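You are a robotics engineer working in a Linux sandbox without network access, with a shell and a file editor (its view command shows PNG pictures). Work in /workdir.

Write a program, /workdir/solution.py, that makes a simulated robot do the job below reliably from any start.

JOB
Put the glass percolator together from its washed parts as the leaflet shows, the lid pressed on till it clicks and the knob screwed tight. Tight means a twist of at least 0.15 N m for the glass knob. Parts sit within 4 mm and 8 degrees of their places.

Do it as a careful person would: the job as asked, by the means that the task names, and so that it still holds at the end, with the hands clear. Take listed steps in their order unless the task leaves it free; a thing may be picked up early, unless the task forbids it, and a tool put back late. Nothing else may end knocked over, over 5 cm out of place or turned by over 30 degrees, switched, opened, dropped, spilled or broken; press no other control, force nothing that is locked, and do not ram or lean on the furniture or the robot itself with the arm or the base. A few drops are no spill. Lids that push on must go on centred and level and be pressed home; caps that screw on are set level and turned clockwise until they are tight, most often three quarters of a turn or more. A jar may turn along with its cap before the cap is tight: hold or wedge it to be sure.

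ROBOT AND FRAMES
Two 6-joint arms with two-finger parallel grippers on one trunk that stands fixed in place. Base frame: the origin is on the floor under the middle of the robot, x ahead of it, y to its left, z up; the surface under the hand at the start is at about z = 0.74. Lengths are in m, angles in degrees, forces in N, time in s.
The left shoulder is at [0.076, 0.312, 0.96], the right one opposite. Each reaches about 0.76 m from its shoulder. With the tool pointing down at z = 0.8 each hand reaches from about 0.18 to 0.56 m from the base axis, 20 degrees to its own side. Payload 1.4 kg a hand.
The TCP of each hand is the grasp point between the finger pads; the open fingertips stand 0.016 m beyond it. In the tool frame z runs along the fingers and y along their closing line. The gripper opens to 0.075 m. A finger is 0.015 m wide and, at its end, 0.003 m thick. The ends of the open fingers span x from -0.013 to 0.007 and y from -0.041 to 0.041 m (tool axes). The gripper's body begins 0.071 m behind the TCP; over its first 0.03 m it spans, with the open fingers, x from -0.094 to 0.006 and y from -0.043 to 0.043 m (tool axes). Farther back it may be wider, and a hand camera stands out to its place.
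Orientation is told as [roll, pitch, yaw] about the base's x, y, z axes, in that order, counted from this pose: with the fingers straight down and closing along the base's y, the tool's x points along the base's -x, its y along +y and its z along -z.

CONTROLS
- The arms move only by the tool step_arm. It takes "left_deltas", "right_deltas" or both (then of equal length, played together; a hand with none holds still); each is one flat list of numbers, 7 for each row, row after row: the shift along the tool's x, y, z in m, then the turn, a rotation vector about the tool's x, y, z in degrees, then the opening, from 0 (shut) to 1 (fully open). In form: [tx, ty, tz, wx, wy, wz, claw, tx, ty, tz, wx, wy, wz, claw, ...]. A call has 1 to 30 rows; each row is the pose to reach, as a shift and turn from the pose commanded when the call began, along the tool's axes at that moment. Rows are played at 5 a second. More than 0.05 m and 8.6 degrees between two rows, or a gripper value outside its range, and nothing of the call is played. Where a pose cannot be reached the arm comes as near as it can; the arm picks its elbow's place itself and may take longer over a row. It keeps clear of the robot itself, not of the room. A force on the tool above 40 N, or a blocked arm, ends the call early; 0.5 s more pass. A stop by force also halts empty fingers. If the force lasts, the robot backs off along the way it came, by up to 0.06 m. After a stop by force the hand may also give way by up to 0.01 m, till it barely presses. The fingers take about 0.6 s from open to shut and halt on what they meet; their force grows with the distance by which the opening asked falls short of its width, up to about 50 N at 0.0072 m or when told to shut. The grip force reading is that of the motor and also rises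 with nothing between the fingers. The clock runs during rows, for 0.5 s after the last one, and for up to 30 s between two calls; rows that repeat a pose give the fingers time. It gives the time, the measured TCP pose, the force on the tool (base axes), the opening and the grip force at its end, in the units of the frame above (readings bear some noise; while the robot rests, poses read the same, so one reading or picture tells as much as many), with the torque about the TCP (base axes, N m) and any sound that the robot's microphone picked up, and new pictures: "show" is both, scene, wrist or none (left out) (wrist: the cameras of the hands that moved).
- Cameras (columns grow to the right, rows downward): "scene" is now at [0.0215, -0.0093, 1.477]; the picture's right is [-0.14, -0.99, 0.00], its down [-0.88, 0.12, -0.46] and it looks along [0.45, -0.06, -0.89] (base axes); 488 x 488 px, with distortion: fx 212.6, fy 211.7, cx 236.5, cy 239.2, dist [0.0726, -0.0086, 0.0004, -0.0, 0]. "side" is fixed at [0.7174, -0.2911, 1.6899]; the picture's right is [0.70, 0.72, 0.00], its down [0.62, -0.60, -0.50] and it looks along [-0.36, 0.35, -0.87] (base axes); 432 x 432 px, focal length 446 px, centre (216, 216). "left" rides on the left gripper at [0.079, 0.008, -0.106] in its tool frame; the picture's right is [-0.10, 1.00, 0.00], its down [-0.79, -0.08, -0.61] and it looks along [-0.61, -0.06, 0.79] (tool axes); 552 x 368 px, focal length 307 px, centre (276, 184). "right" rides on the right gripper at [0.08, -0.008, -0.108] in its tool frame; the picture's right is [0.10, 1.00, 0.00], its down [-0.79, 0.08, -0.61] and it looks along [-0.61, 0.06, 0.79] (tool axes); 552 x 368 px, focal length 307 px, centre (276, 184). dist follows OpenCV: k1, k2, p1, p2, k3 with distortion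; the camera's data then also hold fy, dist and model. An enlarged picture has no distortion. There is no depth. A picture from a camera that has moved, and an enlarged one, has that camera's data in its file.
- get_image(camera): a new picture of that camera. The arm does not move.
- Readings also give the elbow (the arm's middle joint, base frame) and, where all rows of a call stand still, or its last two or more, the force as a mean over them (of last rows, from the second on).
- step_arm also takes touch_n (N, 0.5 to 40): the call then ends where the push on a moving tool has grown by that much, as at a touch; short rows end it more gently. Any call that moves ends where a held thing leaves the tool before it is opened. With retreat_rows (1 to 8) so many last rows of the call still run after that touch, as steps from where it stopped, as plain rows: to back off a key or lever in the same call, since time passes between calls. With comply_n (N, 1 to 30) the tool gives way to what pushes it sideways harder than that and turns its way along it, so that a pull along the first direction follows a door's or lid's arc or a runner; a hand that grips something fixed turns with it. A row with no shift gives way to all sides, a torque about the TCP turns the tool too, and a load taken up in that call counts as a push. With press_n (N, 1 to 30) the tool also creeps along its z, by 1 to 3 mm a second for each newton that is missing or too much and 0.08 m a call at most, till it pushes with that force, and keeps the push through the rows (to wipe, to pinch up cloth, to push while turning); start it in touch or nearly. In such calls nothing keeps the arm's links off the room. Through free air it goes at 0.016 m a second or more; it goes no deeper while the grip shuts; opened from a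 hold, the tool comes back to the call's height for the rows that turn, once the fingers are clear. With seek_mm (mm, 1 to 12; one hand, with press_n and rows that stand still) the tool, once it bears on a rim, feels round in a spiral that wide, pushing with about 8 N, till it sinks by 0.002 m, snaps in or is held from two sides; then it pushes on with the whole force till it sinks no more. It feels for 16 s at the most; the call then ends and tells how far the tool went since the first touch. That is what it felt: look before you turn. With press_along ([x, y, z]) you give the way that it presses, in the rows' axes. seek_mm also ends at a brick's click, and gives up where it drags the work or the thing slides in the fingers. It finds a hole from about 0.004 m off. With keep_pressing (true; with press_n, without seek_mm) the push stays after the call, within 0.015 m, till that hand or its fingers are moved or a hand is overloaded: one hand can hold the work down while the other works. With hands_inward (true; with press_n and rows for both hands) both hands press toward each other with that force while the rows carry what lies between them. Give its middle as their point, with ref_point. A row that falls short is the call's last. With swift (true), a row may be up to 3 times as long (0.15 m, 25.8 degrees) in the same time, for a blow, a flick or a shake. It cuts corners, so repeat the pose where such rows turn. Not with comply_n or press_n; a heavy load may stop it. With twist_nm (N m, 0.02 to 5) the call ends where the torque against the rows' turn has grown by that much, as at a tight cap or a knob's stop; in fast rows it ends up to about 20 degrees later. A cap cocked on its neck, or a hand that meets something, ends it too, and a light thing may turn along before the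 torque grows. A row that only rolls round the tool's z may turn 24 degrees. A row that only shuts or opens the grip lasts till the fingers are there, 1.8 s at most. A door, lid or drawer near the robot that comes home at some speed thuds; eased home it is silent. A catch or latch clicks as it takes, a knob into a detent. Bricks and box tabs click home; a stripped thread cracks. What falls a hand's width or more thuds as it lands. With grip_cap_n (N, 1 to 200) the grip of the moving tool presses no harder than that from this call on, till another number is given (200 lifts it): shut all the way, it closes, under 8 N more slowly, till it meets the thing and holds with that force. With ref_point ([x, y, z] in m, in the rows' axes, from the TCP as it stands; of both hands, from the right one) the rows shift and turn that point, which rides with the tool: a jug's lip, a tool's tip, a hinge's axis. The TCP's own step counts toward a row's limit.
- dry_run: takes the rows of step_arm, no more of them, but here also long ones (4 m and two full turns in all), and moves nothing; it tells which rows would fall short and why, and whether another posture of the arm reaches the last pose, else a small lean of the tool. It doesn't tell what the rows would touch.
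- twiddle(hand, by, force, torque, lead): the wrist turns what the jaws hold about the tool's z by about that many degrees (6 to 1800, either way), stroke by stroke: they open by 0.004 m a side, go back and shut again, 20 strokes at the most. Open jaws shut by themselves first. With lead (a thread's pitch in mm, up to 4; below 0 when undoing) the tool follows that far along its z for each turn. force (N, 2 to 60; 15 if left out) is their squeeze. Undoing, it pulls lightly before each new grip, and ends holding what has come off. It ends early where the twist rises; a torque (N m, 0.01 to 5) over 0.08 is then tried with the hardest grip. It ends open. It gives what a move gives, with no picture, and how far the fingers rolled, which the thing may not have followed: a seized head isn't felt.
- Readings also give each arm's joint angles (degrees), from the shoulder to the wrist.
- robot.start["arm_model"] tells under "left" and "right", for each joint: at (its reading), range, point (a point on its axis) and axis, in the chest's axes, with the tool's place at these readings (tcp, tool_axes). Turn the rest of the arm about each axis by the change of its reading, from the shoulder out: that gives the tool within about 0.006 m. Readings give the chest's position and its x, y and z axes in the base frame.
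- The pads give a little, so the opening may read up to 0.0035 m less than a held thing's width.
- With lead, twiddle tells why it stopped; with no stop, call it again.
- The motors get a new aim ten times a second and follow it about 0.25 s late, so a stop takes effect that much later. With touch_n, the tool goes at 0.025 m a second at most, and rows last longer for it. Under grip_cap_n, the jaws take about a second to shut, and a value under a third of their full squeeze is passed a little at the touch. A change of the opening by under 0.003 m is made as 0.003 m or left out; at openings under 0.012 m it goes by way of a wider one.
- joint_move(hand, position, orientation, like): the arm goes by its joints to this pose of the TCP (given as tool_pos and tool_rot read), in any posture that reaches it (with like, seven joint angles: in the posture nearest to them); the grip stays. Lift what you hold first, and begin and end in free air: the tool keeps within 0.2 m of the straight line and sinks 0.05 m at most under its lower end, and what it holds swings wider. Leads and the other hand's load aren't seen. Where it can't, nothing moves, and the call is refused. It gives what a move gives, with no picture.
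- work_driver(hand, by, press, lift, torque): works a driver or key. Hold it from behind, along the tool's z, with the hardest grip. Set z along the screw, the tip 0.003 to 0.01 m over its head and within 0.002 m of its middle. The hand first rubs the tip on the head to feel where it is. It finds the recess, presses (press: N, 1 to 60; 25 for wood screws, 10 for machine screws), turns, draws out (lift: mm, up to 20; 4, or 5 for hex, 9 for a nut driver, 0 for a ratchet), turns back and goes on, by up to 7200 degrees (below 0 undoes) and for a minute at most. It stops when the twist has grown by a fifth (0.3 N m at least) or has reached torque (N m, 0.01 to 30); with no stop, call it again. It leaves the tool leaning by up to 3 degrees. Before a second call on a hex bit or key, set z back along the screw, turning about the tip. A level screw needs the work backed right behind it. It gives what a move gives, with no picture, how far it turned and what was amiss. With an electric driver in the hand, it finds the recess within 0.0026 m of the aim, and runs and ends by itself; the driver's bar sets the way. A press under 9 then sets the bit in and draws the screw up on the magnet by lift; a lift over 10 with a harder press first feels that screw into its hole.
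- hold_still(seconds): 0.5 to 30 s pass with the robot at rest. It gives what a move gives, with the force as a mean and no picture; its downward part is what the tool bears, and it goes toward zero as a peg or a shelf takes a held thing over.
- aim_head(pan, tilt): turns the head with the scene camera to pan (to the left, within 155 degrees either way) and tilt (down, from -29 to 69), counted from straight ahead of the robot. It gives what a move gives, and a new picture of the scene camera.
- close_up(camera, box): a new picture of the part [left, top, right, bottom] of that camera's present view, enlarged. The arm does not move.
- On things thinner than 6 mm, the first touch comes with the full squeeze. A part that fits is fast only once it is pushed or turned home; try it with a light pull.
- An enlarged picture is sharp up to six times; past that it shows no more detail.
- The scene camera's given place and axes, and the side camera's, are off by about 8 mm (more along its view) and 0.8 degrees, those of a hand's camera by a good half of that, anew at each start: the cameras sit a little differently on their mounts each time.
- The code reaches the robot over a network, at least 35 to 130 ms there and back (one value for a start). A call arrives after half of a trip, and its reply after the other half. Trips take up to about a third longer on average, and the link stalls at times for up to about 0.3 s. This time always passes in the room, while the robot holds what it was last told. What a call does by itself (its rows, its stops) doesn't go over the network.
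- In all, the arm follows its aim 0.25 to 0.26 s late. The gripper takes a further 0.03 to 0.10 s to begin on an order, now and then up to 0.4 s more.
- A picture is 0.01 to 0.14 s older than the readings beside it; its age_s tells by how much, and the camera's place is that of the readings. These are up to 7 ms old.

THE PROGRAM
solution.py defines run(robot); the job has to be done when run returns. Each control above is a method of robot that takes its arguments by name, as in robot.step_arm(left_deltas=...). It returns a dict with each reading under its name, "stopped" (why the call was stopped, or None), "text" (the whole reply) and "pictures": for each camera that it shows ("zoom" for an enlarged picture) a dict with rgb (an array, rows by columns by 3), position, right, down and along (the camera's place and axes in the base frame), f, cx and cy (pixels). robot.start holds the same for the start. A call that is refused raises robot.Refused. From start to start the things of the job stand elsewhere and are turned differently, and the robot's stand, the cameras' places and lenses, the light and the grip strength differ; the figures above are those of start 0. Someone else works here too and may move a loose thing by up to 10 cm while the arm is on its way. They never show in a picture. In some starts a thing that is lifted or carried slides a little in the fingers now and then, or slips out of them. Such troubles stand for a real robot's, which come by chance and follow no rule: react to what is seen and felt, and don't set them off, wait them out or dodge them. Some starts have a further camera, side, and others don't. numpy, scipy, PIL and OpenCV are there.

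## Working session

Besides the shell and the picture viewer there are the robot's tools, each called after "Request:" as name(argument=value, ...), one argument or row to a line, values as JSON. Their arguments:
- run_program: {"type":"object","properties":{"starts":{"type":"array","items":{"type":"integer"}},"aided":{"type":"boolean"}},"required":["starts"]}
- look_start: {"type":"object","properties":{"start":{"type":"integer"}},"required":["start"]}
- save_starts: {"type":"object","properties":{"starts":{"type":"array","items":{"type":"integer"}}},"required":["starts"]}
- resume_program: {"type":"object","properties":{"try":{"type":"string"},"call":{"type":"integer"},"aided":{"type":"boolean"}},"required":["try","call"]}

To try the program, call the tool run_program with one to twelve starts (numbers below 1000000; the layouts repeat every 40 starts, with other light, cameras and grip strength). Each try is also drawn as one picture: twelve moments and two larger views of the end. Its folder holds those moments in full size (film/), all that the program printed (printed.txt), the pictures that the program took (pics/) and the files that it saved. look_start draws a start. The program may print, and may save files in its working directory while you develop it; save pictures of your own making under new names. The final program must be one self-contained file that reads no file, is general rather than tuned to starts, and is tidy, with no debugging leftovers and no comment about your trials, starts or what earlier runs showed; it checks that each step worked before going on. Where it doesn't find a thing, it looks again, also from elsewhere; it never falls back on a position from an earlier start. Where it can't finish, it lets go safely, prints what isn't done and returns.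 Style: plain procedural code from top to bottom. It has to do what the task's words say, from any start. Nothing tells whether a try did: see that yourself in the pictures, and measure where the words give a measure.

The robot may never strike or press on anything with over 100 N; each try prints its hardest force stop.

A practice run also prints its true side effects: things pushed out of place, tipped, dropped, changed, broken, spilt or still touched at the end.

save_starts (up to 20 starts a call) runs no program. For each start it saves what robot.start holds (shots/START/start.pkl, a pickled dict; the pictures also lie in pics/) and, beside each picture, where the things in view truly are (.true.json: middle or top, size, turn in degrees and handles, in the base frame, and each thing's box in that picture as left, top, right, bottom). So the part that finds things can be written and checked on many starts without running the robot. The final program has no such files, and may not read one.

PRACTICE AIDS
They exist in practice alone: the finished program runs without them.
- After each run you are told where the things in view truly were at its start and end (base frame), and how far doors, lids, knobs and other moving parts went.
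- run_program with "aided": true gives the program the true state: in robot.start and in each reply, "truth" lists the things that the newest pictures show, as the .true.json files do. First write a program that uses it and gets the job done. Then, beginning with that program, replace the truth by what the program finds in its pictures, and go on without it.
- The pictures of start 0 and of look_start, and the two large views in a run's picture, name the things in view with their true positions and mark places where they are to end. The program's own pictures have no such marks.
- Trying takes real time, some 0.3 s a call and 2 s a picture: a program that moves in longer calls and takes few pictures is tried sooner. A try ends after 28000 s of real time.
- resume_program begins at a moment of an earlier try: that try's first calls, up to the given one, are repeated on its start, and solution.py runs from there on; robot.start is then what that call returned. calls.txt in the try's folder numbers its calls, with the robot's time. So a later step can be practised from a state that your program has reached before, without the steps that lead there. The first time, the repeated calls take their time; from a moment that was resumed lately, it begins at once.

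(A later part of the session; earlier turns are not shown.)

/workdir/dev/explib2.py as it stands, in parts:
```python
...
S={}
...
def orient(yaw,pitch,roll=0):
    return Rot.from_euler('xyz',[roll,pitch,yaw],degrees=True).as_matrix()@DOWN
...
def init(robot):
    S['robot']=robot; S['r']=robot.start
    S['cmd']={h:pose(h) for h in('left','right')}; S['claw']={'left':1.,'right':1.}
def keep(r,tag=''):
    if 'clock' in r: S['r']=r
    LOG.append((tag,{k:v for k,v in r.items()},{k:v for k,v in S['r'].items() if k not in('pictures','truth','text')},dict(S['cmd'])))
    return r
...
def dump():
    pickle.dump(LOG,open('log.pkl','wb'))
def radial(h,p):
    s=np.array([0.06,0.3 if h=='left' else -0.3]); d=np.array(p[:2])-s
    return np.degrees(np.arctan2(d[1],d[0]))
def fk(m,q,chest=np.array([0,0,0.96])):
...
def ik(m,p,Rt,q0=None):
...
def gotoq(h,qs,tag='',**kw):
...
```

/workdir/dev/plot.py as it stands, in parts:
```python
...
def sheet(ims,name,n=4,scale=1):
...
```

View /workdir/tmp/a.png

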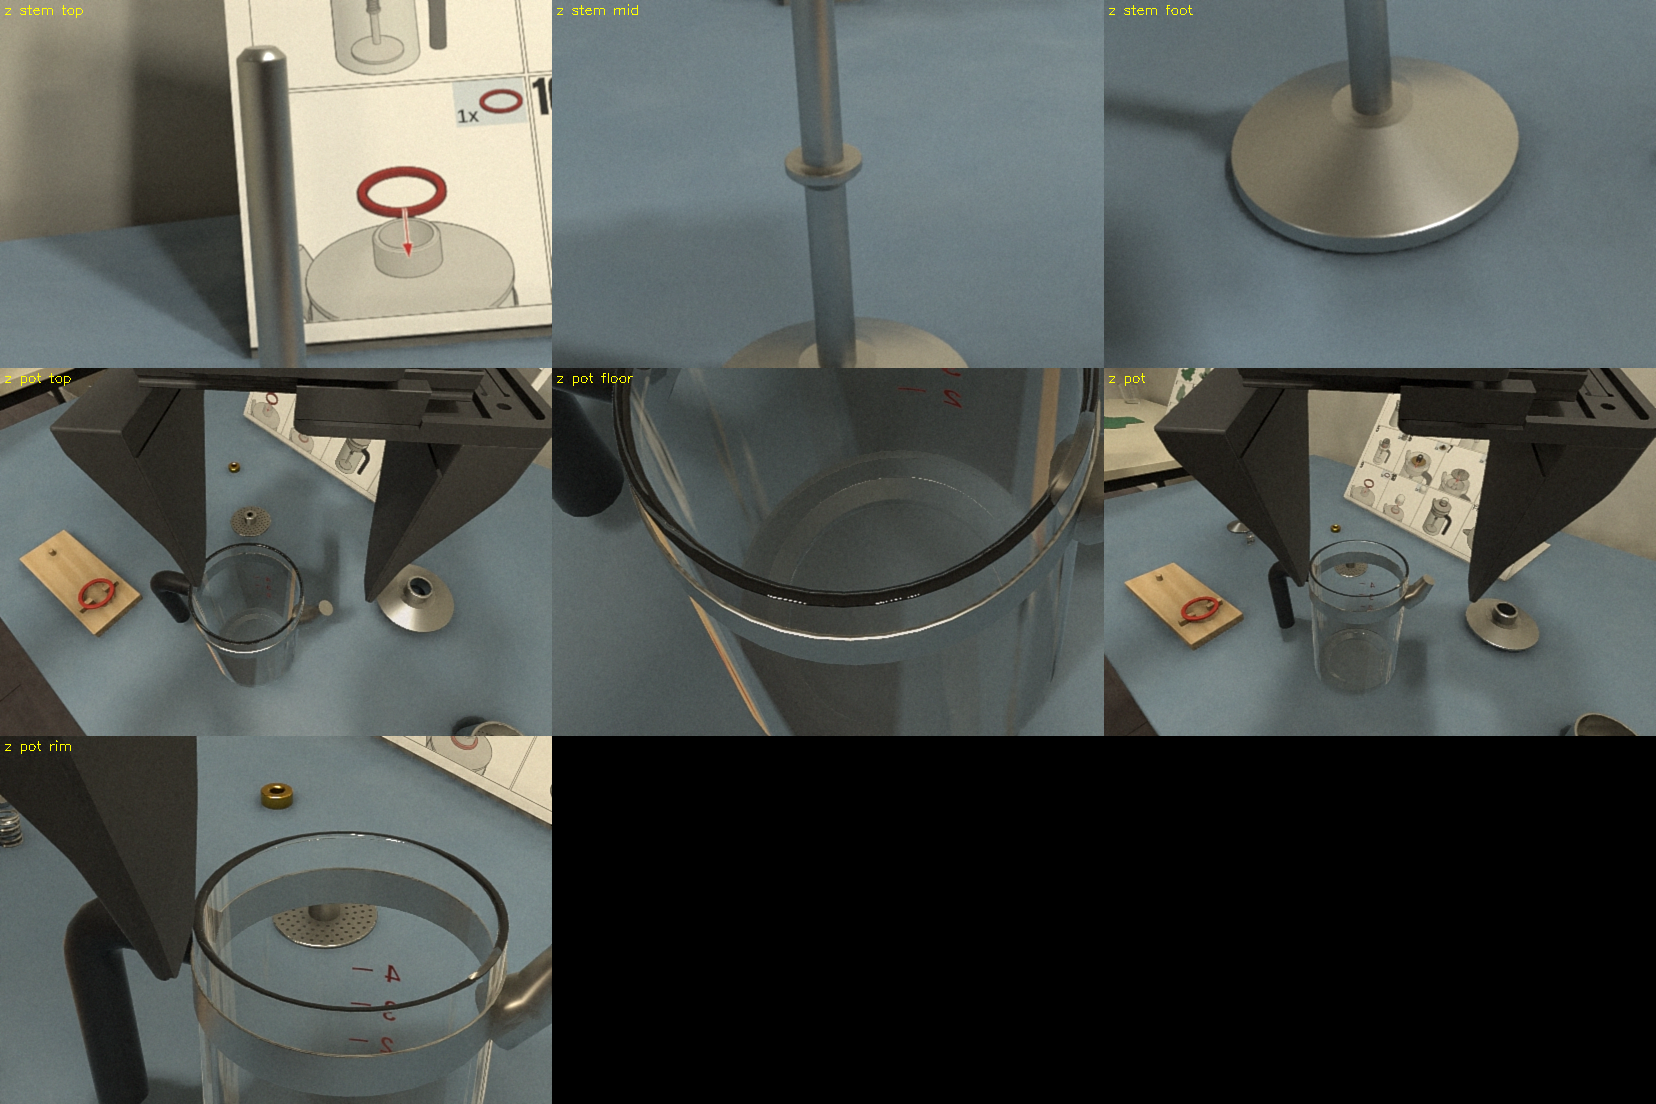

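View /workdir/tmp/b.png

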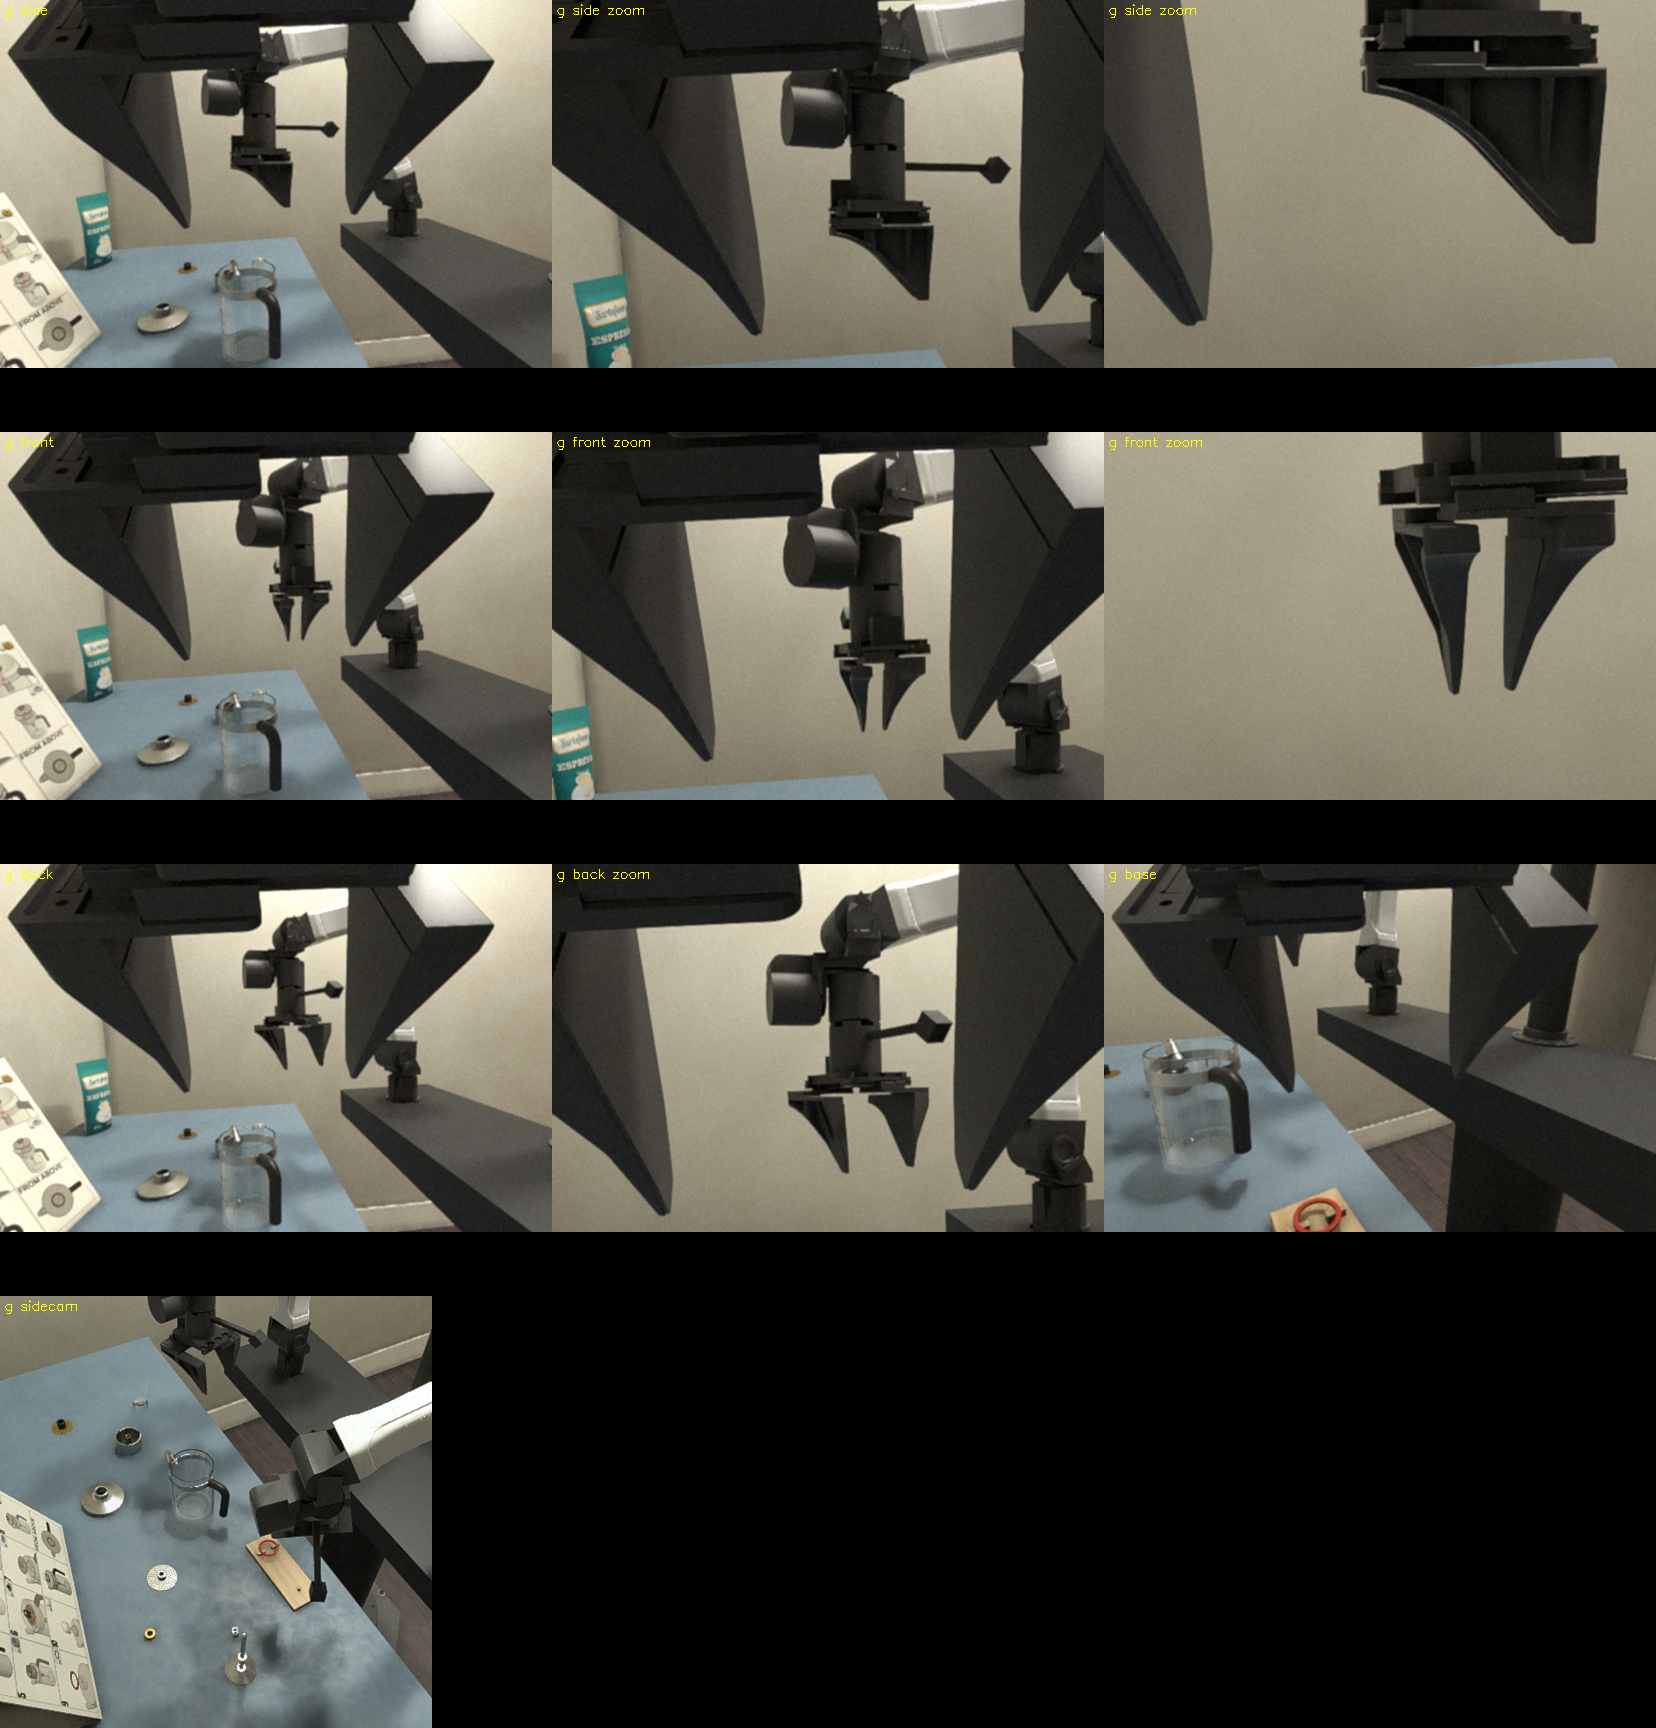

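```bash
cd /workdir; python3 - <<'EOF'
import pickle,sys,numpy as np
sys.path.insert(0,'dev')
from kin import *
np.set_printoptions(precision=3,suppress=True,linewidth=200)
L=pickle.load(open('runs/010_start4/log.pkl','rb'))
for t,r,s,c in L:
    if 'clock' in r:
        extra=[l for l in r['text'].split('\n') if not l.startswith(('left_','right_','chest','clock','head'))]
        print(s['clock'],np.array(s['left_tool_pos'])-c['left'][0],np.array(s['right_tool_pos'])-c['right'][0],s['right_joint angles'],extra)
st=pickle.load(open('shots/4/start.pkl','rb'))
print(st['text'])
EOF
```

```text
2.0 [-0.007  0.002 -0.002] [-0.  0.  0.] [-43.5, 2.7, 0.0, 95.2, 81.6, 89.6, -42.7] ["left joints allow a turn about the tool's z of: [120.0, -140.0]"]
4.3 [-0.012  0.002 -0.005] [-0.  0.  0.] [-43.5, 2.7, 0.0, 95.2, 81.6, 89.6, -42.7] ["left joints allow a turn about the tool's z of: [120.0, -120.0]"]
6.1 [0.013 0.002 0.009] [0. 0. 0.] [-43.5, 2.7, 0.0, 95.2, 81.6, 89.6, -42.7] ["left joints allow a turn about the tool's z of: [120.0, -140.0]"]
8.3 [ 0.007 -0.001 -0.002] [0. 0. 0.] [-43.5, 2.7, 0.0, 95.2, 81.6, 89.6, -42.7] ["left joints allow a turn about the tool's z of: [120.0, -120.0]"]
10.5 [ 0.002 -0.003 -0.001] [-0.009  0.001 -0.   ] [5.2, 4.8, 0.0, 100.9, 80.1, 90.7, -24.8] ["right joints allow a turn about the tool's z of: [150.0, -90.0]"]
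12.2 [ 0.002 -0.003 -0.001] [-0.057 -0.087  0.003] [22.6, 32.6, 0.0, 64.5, 86.5, 90.6, -7.6] ['right hand out of reach, approached as far as the arm can: row 6 (row 6: joint 4 at its end (1 is at the shoulder); short by 0.016 m and 0.0 degrees)', "right joints allow a turn about the tool's z of: [130.0, -110.0]"]
14.5 [ 0.002 -0.003 -0.001] [-0.059 -0.087  0.002] [19.4, -6.1, 0.0, 116.0, 51.2, 87.7, -8.5] ["right joints allow a turn about the tool's z of: [130.0, -110.0]"]
17.2 [ 0.002 -0.003 -0.001] [-0.062 -0.083  0.003] [19.6, 14.7, 0.0, 89.5, 74.9, 88.9, 18.3] ["right joints allow a turn about the tool's z of: [100.0, -140.0]"]
21.4 [ 0.     0.005 -0.001] [-0.061 -0.083  0.003] [19.6, 14.8, 0.0, 89.4, 74.9, 89.0, 18.3] ["left joints allow a turn about the tool's z of: [30.0, -210.0]"]
23.7 [-0.003 -0.001 -0.002] [-0.061 -0.083  0.003] [19.6, 14.8, 0.0, 89.3, 75.0, 89.0, 18.4] ["left joints allow a turn about the tool's z of: [20.0, 0.0]"]
27.9 [-0.002 -0.001 -0.002] [-0.06  -0.084 -0.001] [30.9, 8.4, 0.0, 98.1, 74.5, 89.0, -57.9] ["right joints allow a turn about the tool's z of: [190.0, -50.0]"]
34.2 [-0.002 -0.001 -0.002] [-0.058 -0.082  0.002] [7.5, -2.7, 0.0, 109.3, 74.2, 89.2, 81.2] ["right joints allow a turn about the tool's z of: [30.0, -210.0]"]
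36.7 [-0.002 -0.001  0.001] [-0.059 -0.082  0.002] [7.4, -2.7, 0.0, 109.4, 74.2, 89.2, 81.2] ["left joints allow a turn about the tool's z of: [10.0, -230.0]"]
clock: 0.0
left_tool_pos: [0.2867, 0.4169, 1.0073]
left_tool_rot: [0.3, 2.0, 0.7]
left_contact_force: [0.3, 0.1, 0.6]
left_torque: [0.03, 0.02, -0.02]
left_finger_gap: 0.075
left_finger_force: 0.0
left_joint angles: [-22.8, 6.8, 0.0, 91.6, 83.4, 91.1, -22.1]
left_elbow: [0.107, 0.3201, 1.2218]
right_tool_pos: [0.2235, -0.4952, 1.0084]
right_tool_rot: [0.0, -0.6, -0.9]
right_contact_force: [0.2, 0.6, -0.1]
right_torque: [-0.04, 0.0, -0.01]
right_finger_gap: 0.075
right_finger_force: 0.0
right_joint angles: [-43.6, 2.7, 0.0, 95.2, 81.6, 89.6, -42.7]
right_elbow: [0.0841, -0.3222, 1.2241]
chest position: [0.0001, -0.0, 0.9599]
chest axes: [[1.0, 0.0004, 0.0], [-0.0004, 1.0, 0.0], [0.0, 0.0, 1.0]]
head pan, tilt: [-8.7, 61.8]
```

```bash
cd /workdir; cat > dev/vis.py <<'EOF'
import cv2
import numpy as np
from scipy.spatial.transform import Rotation

UP = np.array([0.0, 0.0, 1.0])


def unit(v):
    return v / np.linalg.norm(v, axis=-1, keepdims=True)


def turn(vector):
    return Rotation.from_rotvec(vector).as_matrix()


def frame(rot, pos):
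    out = np.eye(4)
    out[:3, :3], out[:3, 3] = rot, pos
    return out


def carry(f, points):
    return points @ f[:3, :3].T + f[:3, 3]


def ring(r, z, tube=0.0):
    a = np.linspace(0, 2 * np.pi, int(24 + 1.6 * r), endpoint=False)
    c, s, o = np.cos(a), np.sin(a), np.ones_like(a)
    rows = [np.c_[r * c, r * s, z * o, -s, c, 0 * o, side * o] for side in {tube, -tube}]
    return np.vstack(rows)


def wall(r, z0, z1):
    z = np.linspace(z0, z1, int(4 + abs(z1 - z0) / 3) + 2)[1:-1]
    return np.vstack([np.c_[0 * z, 0 * z, z, 0 * z, 0 * z, z * 0 + 1, z * 0 + side] for side in (r, -r)])


def model(profile, *edges):
    e = np.vstack(edges)
    return {"at": e[:, :3] / 1000, "along": e[:, 3:6], "tube": e[:, 6] / 1000,
            "profile": np.array(profile, float).reshape(-1, 2) / 1000,
            "group": np.concatenate([np.full(len(x), k) for k, x in enumerate(edges)])}


def prepare(p):
    rgb = p["rgb"].astype(np.float32)
    lab = np.dstack([rgb.mean(2), (rgb[..., 0] - rgb[..., 2]) * 0.6, (rgb[..., 0] + rgb[..., 2] - 2 * rgb[..., 1]) * 0.35])
    lab = cv2.GaussianBlur(lab, (0, 0), 0.8)
    gx, gy = cv2.Sobel(lab, -1, 1, 0, scale=0.125), cv2.Sobel(lab, -1, 0, 1, scale=0.125)
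    grain = float(np.median(np.sqrt((gx ** 2 + gy ** 2).sum(2))))
    rot = Rotation.from_matrix(np.c_[p["right"], p["down"], p["along"]]).as_matrix()
    return {"rgb": p["rgb"], "lab": lab, "gx": gx, "gy": gy, "grain": grain, "cam": frame(rot, p["position"]),
            "f": p["f"], "c": np.array([p["cx"], p["cy"]]) - 0.5, "free": np.ones(lab.shape[:2], bool)}


def project(pic, points):
    x = (points - pic["cam"][:3, 3]) @ pic["cam"][:3, :3]
    return pic["c"] + pic["f"] * x[..., :2] / np.maximum(x[..., 2:], 1e-3), x[..., 2]


def hidden(profile, points, eye):
    """Which points the body of revolution itself hides from the eye (all in the body's frame)."""
    if len(profile) < 2:
        return np.zeros(len(points), bool)
    ray = unit(eye - points)
    rise = np.where(np.abs(ray[:, 2]) < 1e-4, 1e-4, ray[:, 2])[:, None]
    r0, z0 = profile[:-1].T
    dr, dz = np.diff(profile, axis=0).T
    t0, dt = (z0 - points[:, 2:]) / rise, dz / rise
    ax, ay = points[:, :1] + ray[:, :1] * t0, points[:, 1:2] + ray[:, 1:2] * t0
    bx, by = ray[:, :1] * dt, ray[:, 1:2] * dt
    a, b, c = bx * bx + by * by - dr * dr, ax * bx + ay * by - r0 * dr, ax * ax + ay * ay - r0 * r0
    root = b * b - a * c
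    out = np.zeros(len(points), bool)
    for sign in (-1, 1):
        s = (-b + sign * np.sqrt(np.maximum(root, 0))) / np.where(a == 0, 1e-18, a)
        out |= ((root > 1e-9 * b * b) & (s >= 0) & (s <= 1) & (t0 + s * dt > 0.0004)).any(1)
    return out


def outline(m, pose, pic):
    """The model's edge points in the base frame, their pixels, normals in the picture and visibility."""
    eye = (pic["cam"][:3, 3] - pose[:3, 3]) @ pose[:3, :3]
    t, tube = m["along"], m["tube"][:, None]
    v = eye - m["at"]
    v = v - t * (v * t).sum(1, keepdims=True)
    lean = np.minimum(np.abs(tube) / np.linalg.norm(v, axis=1, keepdims=True), 1)
    v = unit(v)
    local = m["at"] + tube * np.sqrt(1 - lean ** 2) * np.cross(t, v) + np.abs(tube) * lean * v
    points = carry(pose, local)
    uv, depth = project(pic, points)
    d = unit(project(pic, points + 1e-5 * t @ pose[:3, :3].T)[0] - uv + 1e-12)
    h, w = pic["free"].shape
    seen = (depth > 0.02) & (uv[:, 0] > 2) & (uv[:, 0] < w - 3) & (uv[:, 1] > 2) & (uv[:, 1] < h - 3)
    seen[seen] = pic["free"][uv[seen, 1].astype(int), uv[seen, 0].astype(int)]
    seen &= ~hidden(m["profile"], local * [1.01, 1.01, 1] if False else local, eye)
    return points, uv, np.c_[d[:, 1], -d[:, 0]], seen


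def edge_offsets(pic, uv, normal, reach):
    """For each point the offset along its normal to the best edge nearby, and that edge's strength (0 to 1)."""
    s = np.arange(-np.ceil(reach) - 1, np.ceil(reach) + 1.01, 0.5 if reach < 8 else 1.0)
    tangent = np.c_[-normal[:, 1], normal[:, 0]]
    across, sideways = 0, 0
    for shift in (-1.5, 0, 1.5):
        xy = ((uv + shift * tangent)[:, None] + s[:, None] * normal[:, None]).astype(np.float32)
        gx, gy = (cv2.remap(pic[k], xy, None, cv2.INTER_LINEAR) for k in ("gx", "gy"))
        across = across + (gx * normal[:, :1, None] + gy * normal[:, 1:, None]) / 3
        sideways = sideways + (gx * tangent[:, :1, None] + gy * tangent[:, 1:, None]) / 3
    g = np.linalg.norm(across, axis=2)
    clean = np.maximum(g ** 2 - 6 * (sideways ** 2).sum(2), 0)
    strength = (clean / (g ** 2 + (1.5 * pic["grain"] + 0.8) ** 2))[:, 1:-1]
    peak = (g[:, 1:-1] >= g[:, :-2]) & (g[:, 1:-1] > g[:, 2:])
    merit = peak * strength * g[:, 1:-1] ** 0.3 * np.exp(-(s[1:-1] / reach) ** 2 * 1.5)
    k = merit.argmax(1)
    i = np.arange(len(uv))
    a, b, c = g[i, k], g[i, k + 1], g[i, k + 2]
    fine = np.clip(0.5 * (a - c) / np.minimum(a - 2 * b + c, -1e-6), -0.5, 0.5)
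    return s[k + 1] + fine * (s[1] - s[0]), np.where(merit[i, k] > 0, strength[i, k], 0)


def fit(m, pose, pics, slack=(0.02, 0.02, 0.02, 0.1, 0.1, 1e-4), reaches=(6, 5, 4, 3, 3, 2.5, 2, 2, 2), prior=None):
    """Pull the model's pose onto the edges in the pictures. Slack is how far it may shift (m) and turn (rad)
    along the base's axes. Gives the pose, the share of its edges that was found, and the covariance."""
    prior = pose if prior is None else prior
    stiff = np.diag(1 / np.square(slack))
    score, info = 0.0, stiff
    for reach in reaches:
        rows, offsets, strengths = [], [], []
        for pic in pics:
            points, uv, normal, seen = outline(m, pose, pic)
            if seen.sum() < 8:
                continue
            points, uv, normal = points[seen], uv[seen], normal[seen]
            offset, strength = edge_offsets(pic, uv, normal, reach)
            depth = project(pic, points)[1][:, None]
            pull = np.c_[pic["f"] * normal, -((uv - pic["c"]) * normal).sum(1)] / depth @ pic["cam"][:3, :3].T
            rows.append(np.c_[pull, np.cross(points - pose[:3, 3], pull)])
            offsets.append(offset)
            strengths.append(strength)
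        if not rows:
            return pose, 0.0, np.linalg.inv(stiff)
        rows, offsets, strengths = np.vstack(rows), np.concatenate(offsets), np.concatenate(strengths)
        off = np.r_[pose[:3, 3] - prior[:3, 3], Rotation.from_matrix(pose[:3, :3] @ prior[:3, :3].T).as_rotvec()]
        step = np.zeros(6)
        for width in np.geomspace(reach * 0.6, 0.45 + 0.08 * reach, 5):
            weight = strengths / (1 + ((offsets - rows @ step) / width) ** 2) ** 2
            info = rows.T @ (rows * weight[:, None]) + stiff
            step = np.linalg.solve(info, rows.T @ (weight * offsets) - stiff @ off)
        score = float(np.mean(strengths / (1 + (offsets - rows @ step) ** 4)))
        pose = frame(turn(step[3:]) @ pose[:3, :3], pose[:3, 3] + step[:3])
    return pose, score, np.linalg.inv(info)


def edge_field(pic, blur):
    """Saturated edge strength by doubled direction, as two channels."""
    gx, gy = pic["gx"], pic["gy"]
    xx, yy, xy = ((a * b).sum(2) for a, b in ((gx, gx), (gy, gy), (gx, gy)))
    field = np.dstack([xx - yy, 2 * xy]) / (xx + yy + (2 * pic["grain"] + 1) ** 2)[..., None]
    return cv2.GaussianBlur(field * pic["free"][..., None], (0, 0), blur)


def slide(m, pose, pic, field, window, count=3):
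    """Slide the model's outline over the picture, up to window pixels; the best shifts with their scores."""
    free, pic["free"] = pic["free"], np.ones((1, 1), bool)
    big = dict(pic, free=np.ones((3000, 3000), bool), c=pic["c"] + 1200)
    pic["free"] = free
    _, uv, normal, seen = outline(m, pose, big)
    uv, normal = np.rint(uv[seen]).astype(int), normal[seen]
    if len(uv) < 8:
        return []
    low, high = uv.min(0), uv.max(0)
    stamp = np.zeros((high[1] - low[1] + 1, high[0] - low[0] + 1, 2), np.float32)
    np.add.at(stamp, (uv[:, 1] - low[1], uv[:, 0] - low[0]), np.c_[normal[:, 0] ** 2 - normal[:, 1] ** 2, 2 * normal.prod(1)])
    shift = np.float32([[1, 0, 1200 + window - low[0]], [0, 1, 1200 + window - low[1]]])
    area = cv2.warpAffine(field, shift, (stamp.shape[1] + 2 * window, stamp.shape[0] + 2 * window), flags=cv2.INTER_NEAREST)
    match = cv2.matchTemplate(area, stamp, cv2.TM_CCORR) / len(uv)
    v, u = np.nonzero(match >= cv2.dilate(match, np.ones((7, 7))))
    best = np.argsort(-match[v, u])[:count]
    return [(match[v[k], u[k]], np.array([u[k], v[k]]) - window) for k in best]


def locate(m, pose, pic, lateral=0.03, depth=0.02, tries=4, **kw):
    """Search round the expected pose, then fit."""
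    eye = pic["cam"][:3, 3]
    mid = carry(pose, m["at"].mean(0))
    uv, z = project(pic, mid)
    field = edge_field(pic, 1.6)
    size = np.ptp(m["at"], axis=0).max() * pic["f"] / z
    found = []
    for dz in np.linspace(-depth, depth, 1 + 2 * int(np.ceil(depth / z * size / 5))):
        guess = frame(pose[:3, :3], pose[:3, 3] + (mid - eye) * dz / z)
        for score, shift in slide(m, guess, pic, field, int(min(lateral * pic["f"] / z, 250))):
            found.append((score, frame(pose[:3, :3], guess[:3, 3] + pic["cam"][:3, :2] @ shift * (z + dz) / pic["f"])))
    found.sort(key=lambda x: -x[0])
    return max((fit(m, guess, [pic], **kw) for _, guess in found[:tries]), key=lambda x: x[1], default=(pose, 0.0, None))


def overlay(m, pose, pic, scale=2, crop=True, im=None):
    _, uv, normal, seen = outline(m, pose, pic)
    if im is None:
        im = cv2.resize(pic["rgb"], None, fx=scale, fy=scale, interpolation=cv2.INTER_CUBIC)
    if not seen.any(): return im
    off, st = edge_offsets(pic, uv[seen], normal[seen], 2)
    for (u, v), o, s in zip((uv[seen] + 0.5) * scale - 0.5, off, st):
        cv2.circle(im, (int(u * 16), int(v * 16)), 14, (0, 255, 0) if s > 0.4 and abs(o) < 1 else (255, 0, 255), -1, cv2.LINE_AA, 4)
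    if crop:
        lo = np.maximum((uv[seen].min(0) - 15) * scale, 0).astype(int); hi = ((uv[seen].max(0) + 15) * scale).astype(int)
        im = im[lo[1]:hi[1], lo[0]:hi[0]]
    return im
EOF
cat > dev/geo.py <<'EOF'
import pickle,sys,numpy as np,cv2,glob,json
sys.path.insert(0,'/workdir/dev')
from vis import *; from plot import *
np.set_printoptions(precision=2,suppress=True,linewidth=200)
L=pickle.load(open('/workdir/runs/006_start4/log.pkl','rb'))
T={t['name']:t for f in glob.glob('/workdir/shots/4/pics/*.true.json') for t in json.load(open(f))['things']}
def views(n):
    return [prepare(r['pictures']['zoom']) for t,r,_,_ in L if t.startswith(n) and t.endswith('zoom')]
def start_pose(n):
    c=T[n]['centre']; return frame(np.eye(3),[c[0],c[1],T[n]['foot_top_z'][0]])
def rz_map(pose,pic,rmax,zmax,half,res=0.1):
    # edge evidence for every ring (r,z), over the near or the far half
    eye=(pic['cam'][:3,3]-pose[:3,3])@pose[:3,:3]; a0=np.arctan2(eye[1],eye[0])
    r=np.arange(0.5,rmax,res)/1000; z=np.arange(-2,zmax,res)/1000
    out=np.zeros((len(z),len(r)),np.float32)
    A=a0+np.radians(np.linspace(-100,100,41))+(np.pi if half=='far' else 0)
    for a in A:
        R,Z=np.meshgrid(r,z); P=carry(pose,np.dstack([R*np.cos(a),R*np.sin(a),Z])); t=pose[:3,:3]@[-np.sin(a),np.cos(a),0]
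        uv=project(pic,P)[0]; d=unit(project(pic,P+1e-5*t)[0]-uv); uv=uv.astype(np.float32)
        gx,gy=(cv2.remap(pic[k],uv,None,cv2.INTER_LINEAR) for k in('gx','gy'))
        g=np.linalg.norm(gx*d[...,1:]-gy*d[...,:1],axis=2); out+=np.sqrt(g)
    return out/len(A)
EOF
python3 - <<'EOF'
import sys; sys.path.insert(0,'dev')
from geo import *
M={'spreader plate':model([(30,0),(30,1.5),(8.5,1.5),(8.5,15),(4.5,15),(4.5,0)],ring(30,1.5),ring(8.5,15),ring(4.5,15)),
'brass collar':model([(10,0),(10,9),(4.6,9),(4.6,0)],ring(10,0),ring(10,9),ring(4.6,9),wall(10,0,9)),
'coffee basket':model([(30,0),(30,36),(28,36),(28,2)],ring(30,36),ring(28,36),ring(30,0),wall(30,0,36)),
'mesh filter':model([(26.5,0),(26.5,1.5),(10.5,1.5),(10.5,20),(7.5,20),(7.5,0)],ring(26.5,1.5),ring(10.5,1.5),ring(7.5,20),wall(10.5,2,19)),
'pot lid':model([(46,8),(46,10),(19,19),(14,19),(14,32),(11,32),(11,10)],ring(46,10),ring(14,32),ring(11.5,32)),
'sealing ring':model([],ring(18,2,2)),
'glass knob':model([(19,0),(19,20),(16,25),(9,28),(0,28)],ring(19,0),ring(19,20),ring(9,28),wall(19,0,20)),
'basket spring':model([],ring(6.2,17.5,0.6),wall(6.8,0,18)),
}
ims=[]
for n,m in M.items():
    for pic in views(n):
        p0=start_pose(n)
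        pose,s,cov=locate(m,p0,pic,lateral=0.04,depth=0.025)
        print(n,round(s,2),(pose[:3,3]-p0[:3,3])*1000,np.degrees(Rotation.from_matrix(pose[:3,:3]).as_rotvec()),np.sqrt(np.diag(cov))*[1e3,1e3,1e3,57,57,57])
        im=overlay(m,pose,pic,scale=4)[::-1,::-1]; k=490/max(im.shape); ims.append(cv2.resize(im,None,fx=k,fy=k,interpolation=cv2.INTER_AREA))
sheet(ims,'tmp/a.png',4)
EOF
```

```text
spreader plate 0.76 [  9.82 -10.67   9.35] [-2.26 -4.03 -0.  ] [0.4  0.26 0.41 0.26 0.25 0.01]
spreader plate 0.73 [  5.04 -10.98  16.89] [-3.47 -3.47 -0.  ] [0.65 0.43 0.3  0.22 0.23 0.01]
brass collar 0.56 [ 9.95 -6.49 10.39] [-1.69 -5.03  0.  ] [0.91 0.34 0.72 0.66 0.72 0.01]
brass collar 0.49 [ 4.5  -6.97 15.32] [-0.2   2.61  0.  ] [1.01 0.37 0.38 0.55 0.48 0.01]
coffee basket 0.76 [-8.44 -4.46 -5.16] [ 0.87  1.82 -0.  ] [0.28 0.09 0.22 0.14 0.15 0.01]
coffee basket 0.68 [ -4.99  -3.59 -10.44] [ 2.45  1.67 -0.  ] [0.34 0.09 0.12 0.11 0.12 0.01]
mesh filter 0.75 [-8.23 -2.65 -3.73] [ 1.08  1.4  -0.  ] [0.3  0.12 0.37 0.25 0.26 0.01]
mesh filter 0.69 [-4.1  -2.28 -9.49] [2.57 0.67 0.  ] [0.43 0.16 0.22 0.17 0.2  0.01]
pot lid 0.85 [-6.25 -9.25 -3.98] [ 0.44  1.78 -0.  ] [0.23 0.07 0.25 0.16 0.16 0.01]
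pot lid 0.8 [-3.37 -6.34 -9.94] [2.25 1.88 0.  ] [0.33 0.08 0.14 0.11 0.13 0.01]
sealing ring 0.52 [  4.06 -16.9    5.14] [-3.75 -0.91  0.  ] [0.53 0.58 0.72 0.51 0.46 0.01]
sealing ring 0.51 [  2.35 -14.86  17.04] [-0.53  0.28  0.  ] [0.74 0.78 0.46 0.31 0.29 0.01]
glass knob 0.35 [-7.26 -0.62 -7.51] [ 0.28 -1.35 -0.  ] [0.44 0.22 0.59 0.42 0.66 0.01]
glass knob 0.45 [ -0.9   -2.06 -11.16] [2.47 0.03 0.  ] [0.4  0.25 0.25 0.5  0.41 0.01]
basket spring 0.43 [19.06 -7.65 -1.69] [ 0.33 -3.18  0.  ] [1.93 0.59 1.52 0.66 1.03 0.01]
basket spring 0.34 [-0.03 -3.61 16.3 ] [-0.55 -0.47  0.  ] [2.93 0.99 0.75 0.52 0.64 0.01]
```

View /workdir/tmp/a.png

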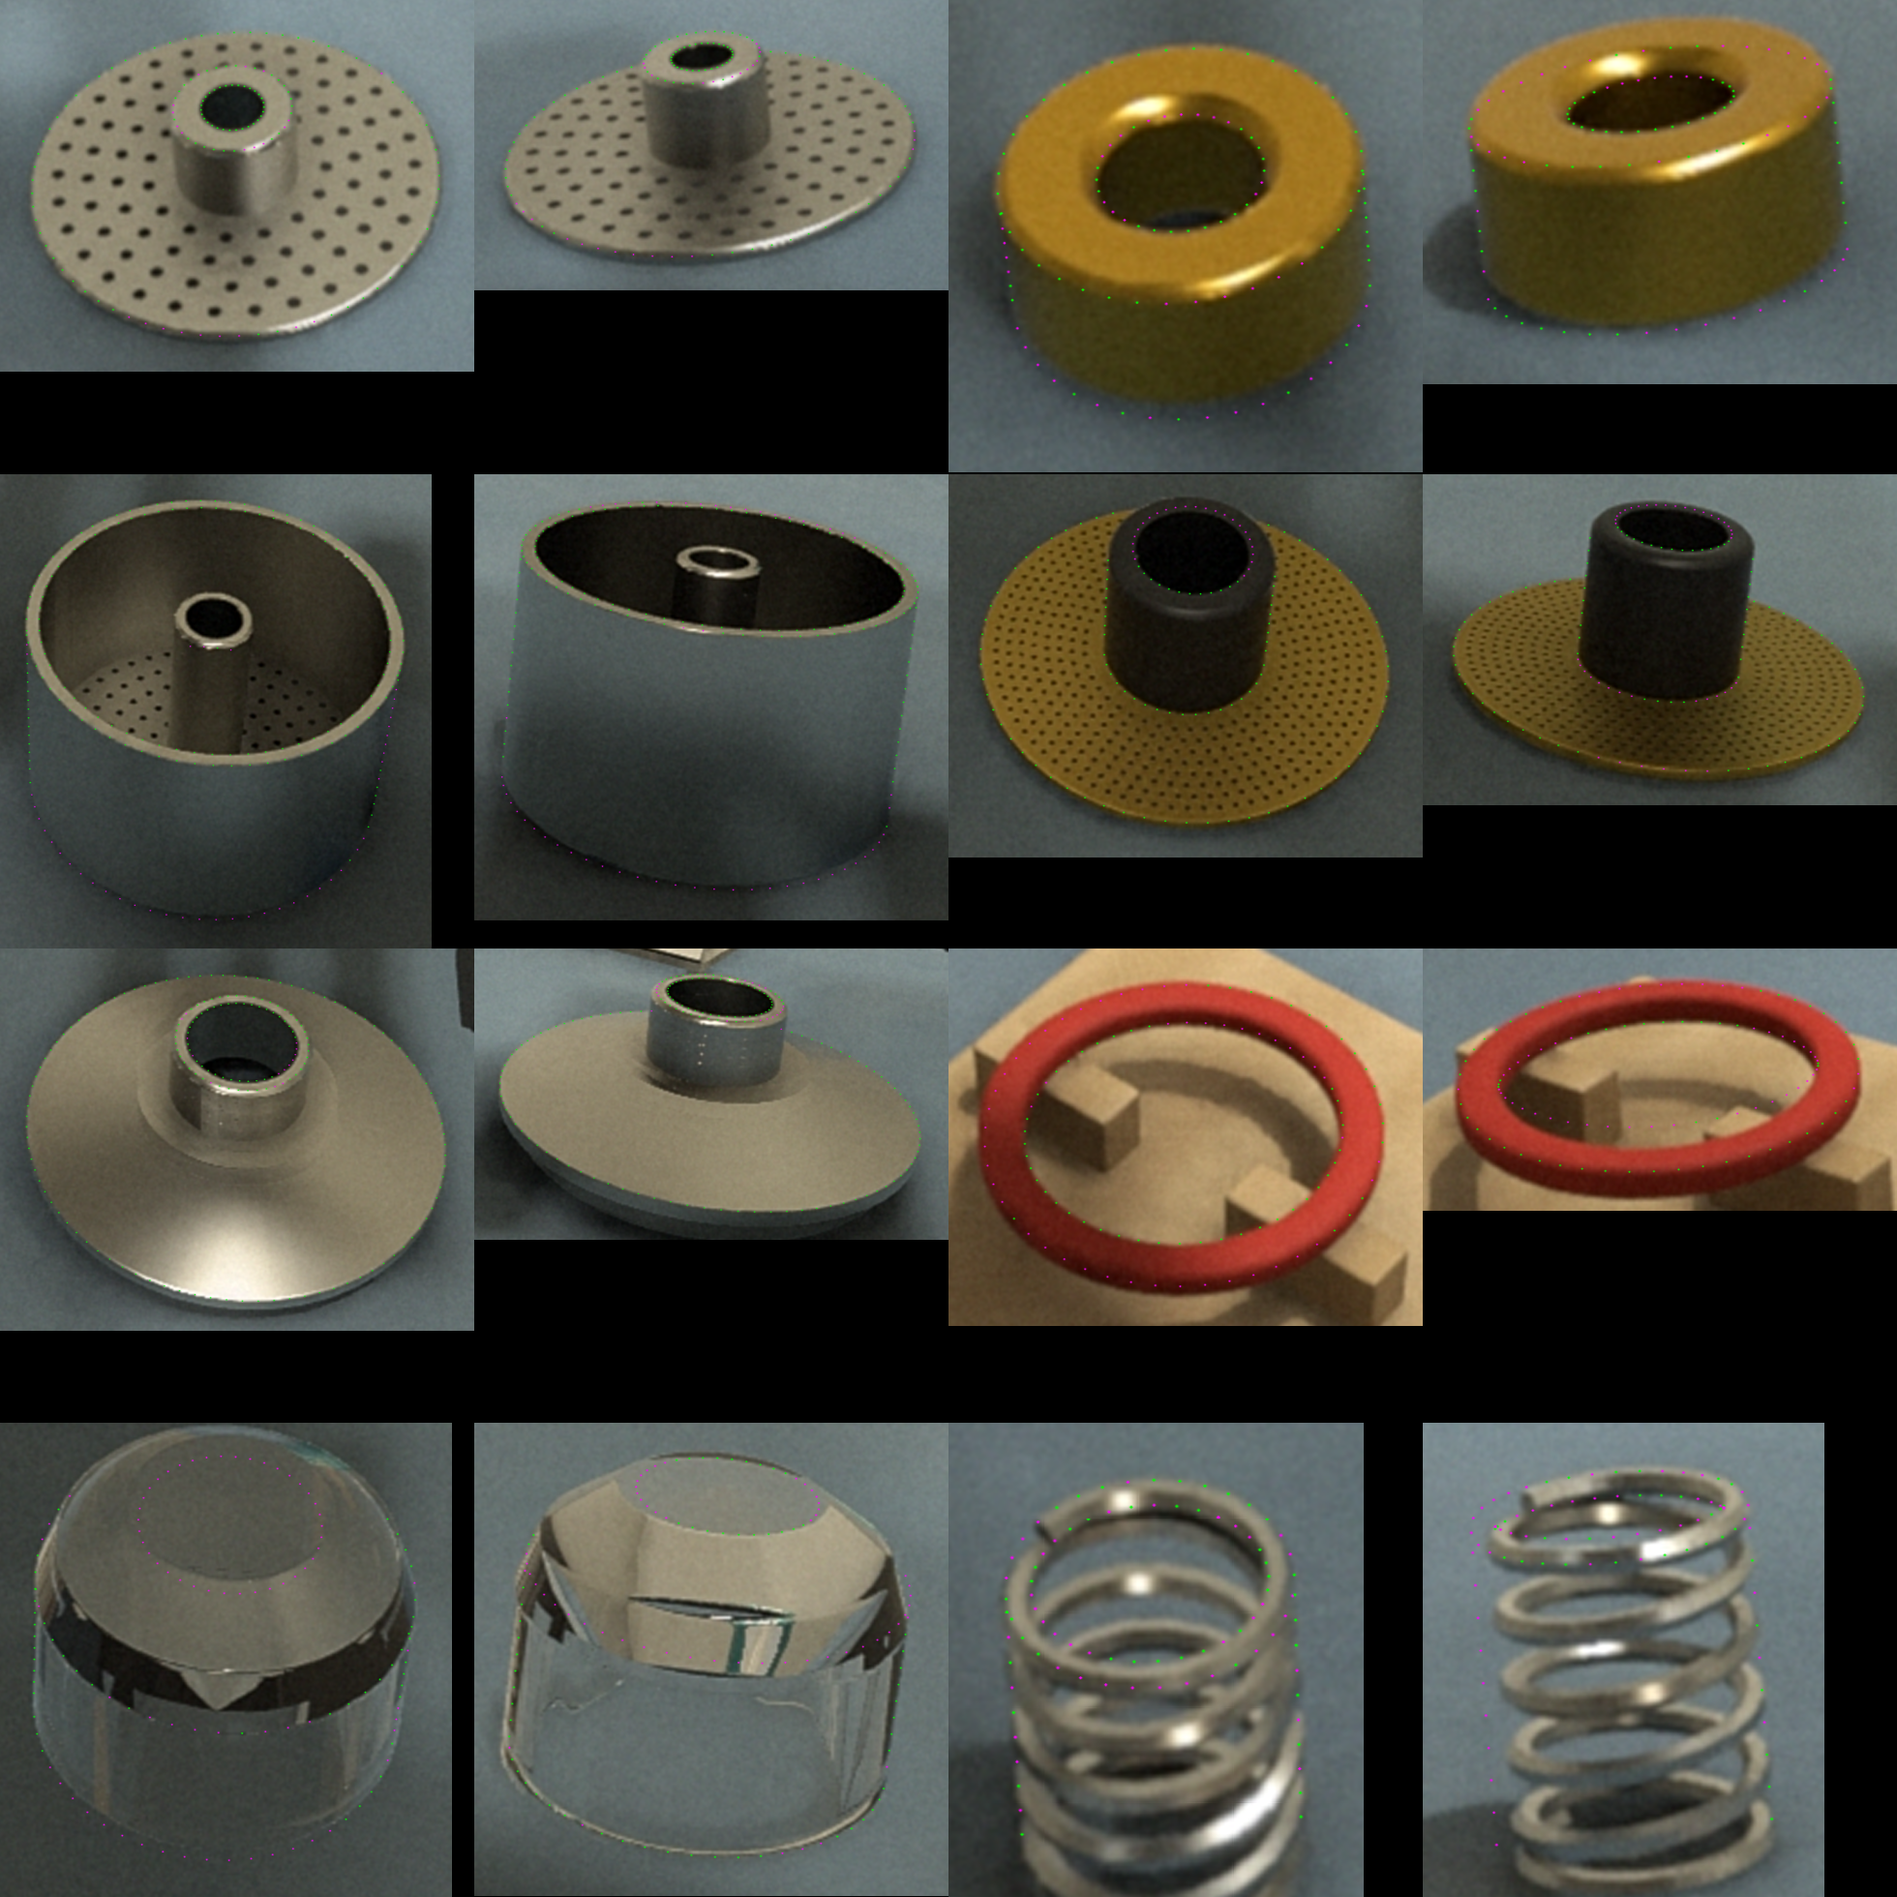

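```bash
cd /workdir; cp dev/explib2.py solution.py; cat >> solution.py <<'EOF'
def qread(h):
    m=S['robot'].start['arm_model'][h]; r=S['r']
    q=np.array(r[h+'_joint angles']); p,R=pose(h); pp,RR,ax,pts=fk(m,q)
    J=np.radians(np.cross(ax,pp-pts).T)
    return q+np.linalg.solve(J.T@J/0.00007**2+np.eye(7)/0.03**2,J.T@(p-pp-S.get('bias',0))/0.00007**2)
def run(robot):
    init(robot)
    rng=np.random.default_rng(0)
    h='right'; m=robot.start['arm_model'][h]
    T={t['name']:t for t in robot.start['truth']}
    P=np.array(T['percolator pot']['centre']); P[2]=0.93; R=orient(radial(h,P),-20)
    print(keep(robot.joint_move(hand=h,position=[float(x) for x in P],orientation=[0,-20,float(radial(h,P))]))['text'])
    S['cmd'][h]=(P,R); q0,ok=ik(m,P,R)
    B=np.array([.47,1.15,0,.85,1.05,1.15,.95])
    out=[]
    for k in range(170):
        q=qread(h); s=np.where(rng.random(7)<0.5+0.25*np.clip(q0-q,-1.5,1.5),1,-1)
        n=1+k%2
        a=s*(B+rng.uniform(-0.1,1.3 if n==1 else 0.8,7))*(B>0)*(rng.random(7)<0.6)
        gotoq(h,[q+a]*n+[q])
        out.append((n,a,qread(h)-q,q))
    pickle.dump(out,open('out.pkl','wb'))
EOF
```

```text
(no output)
```

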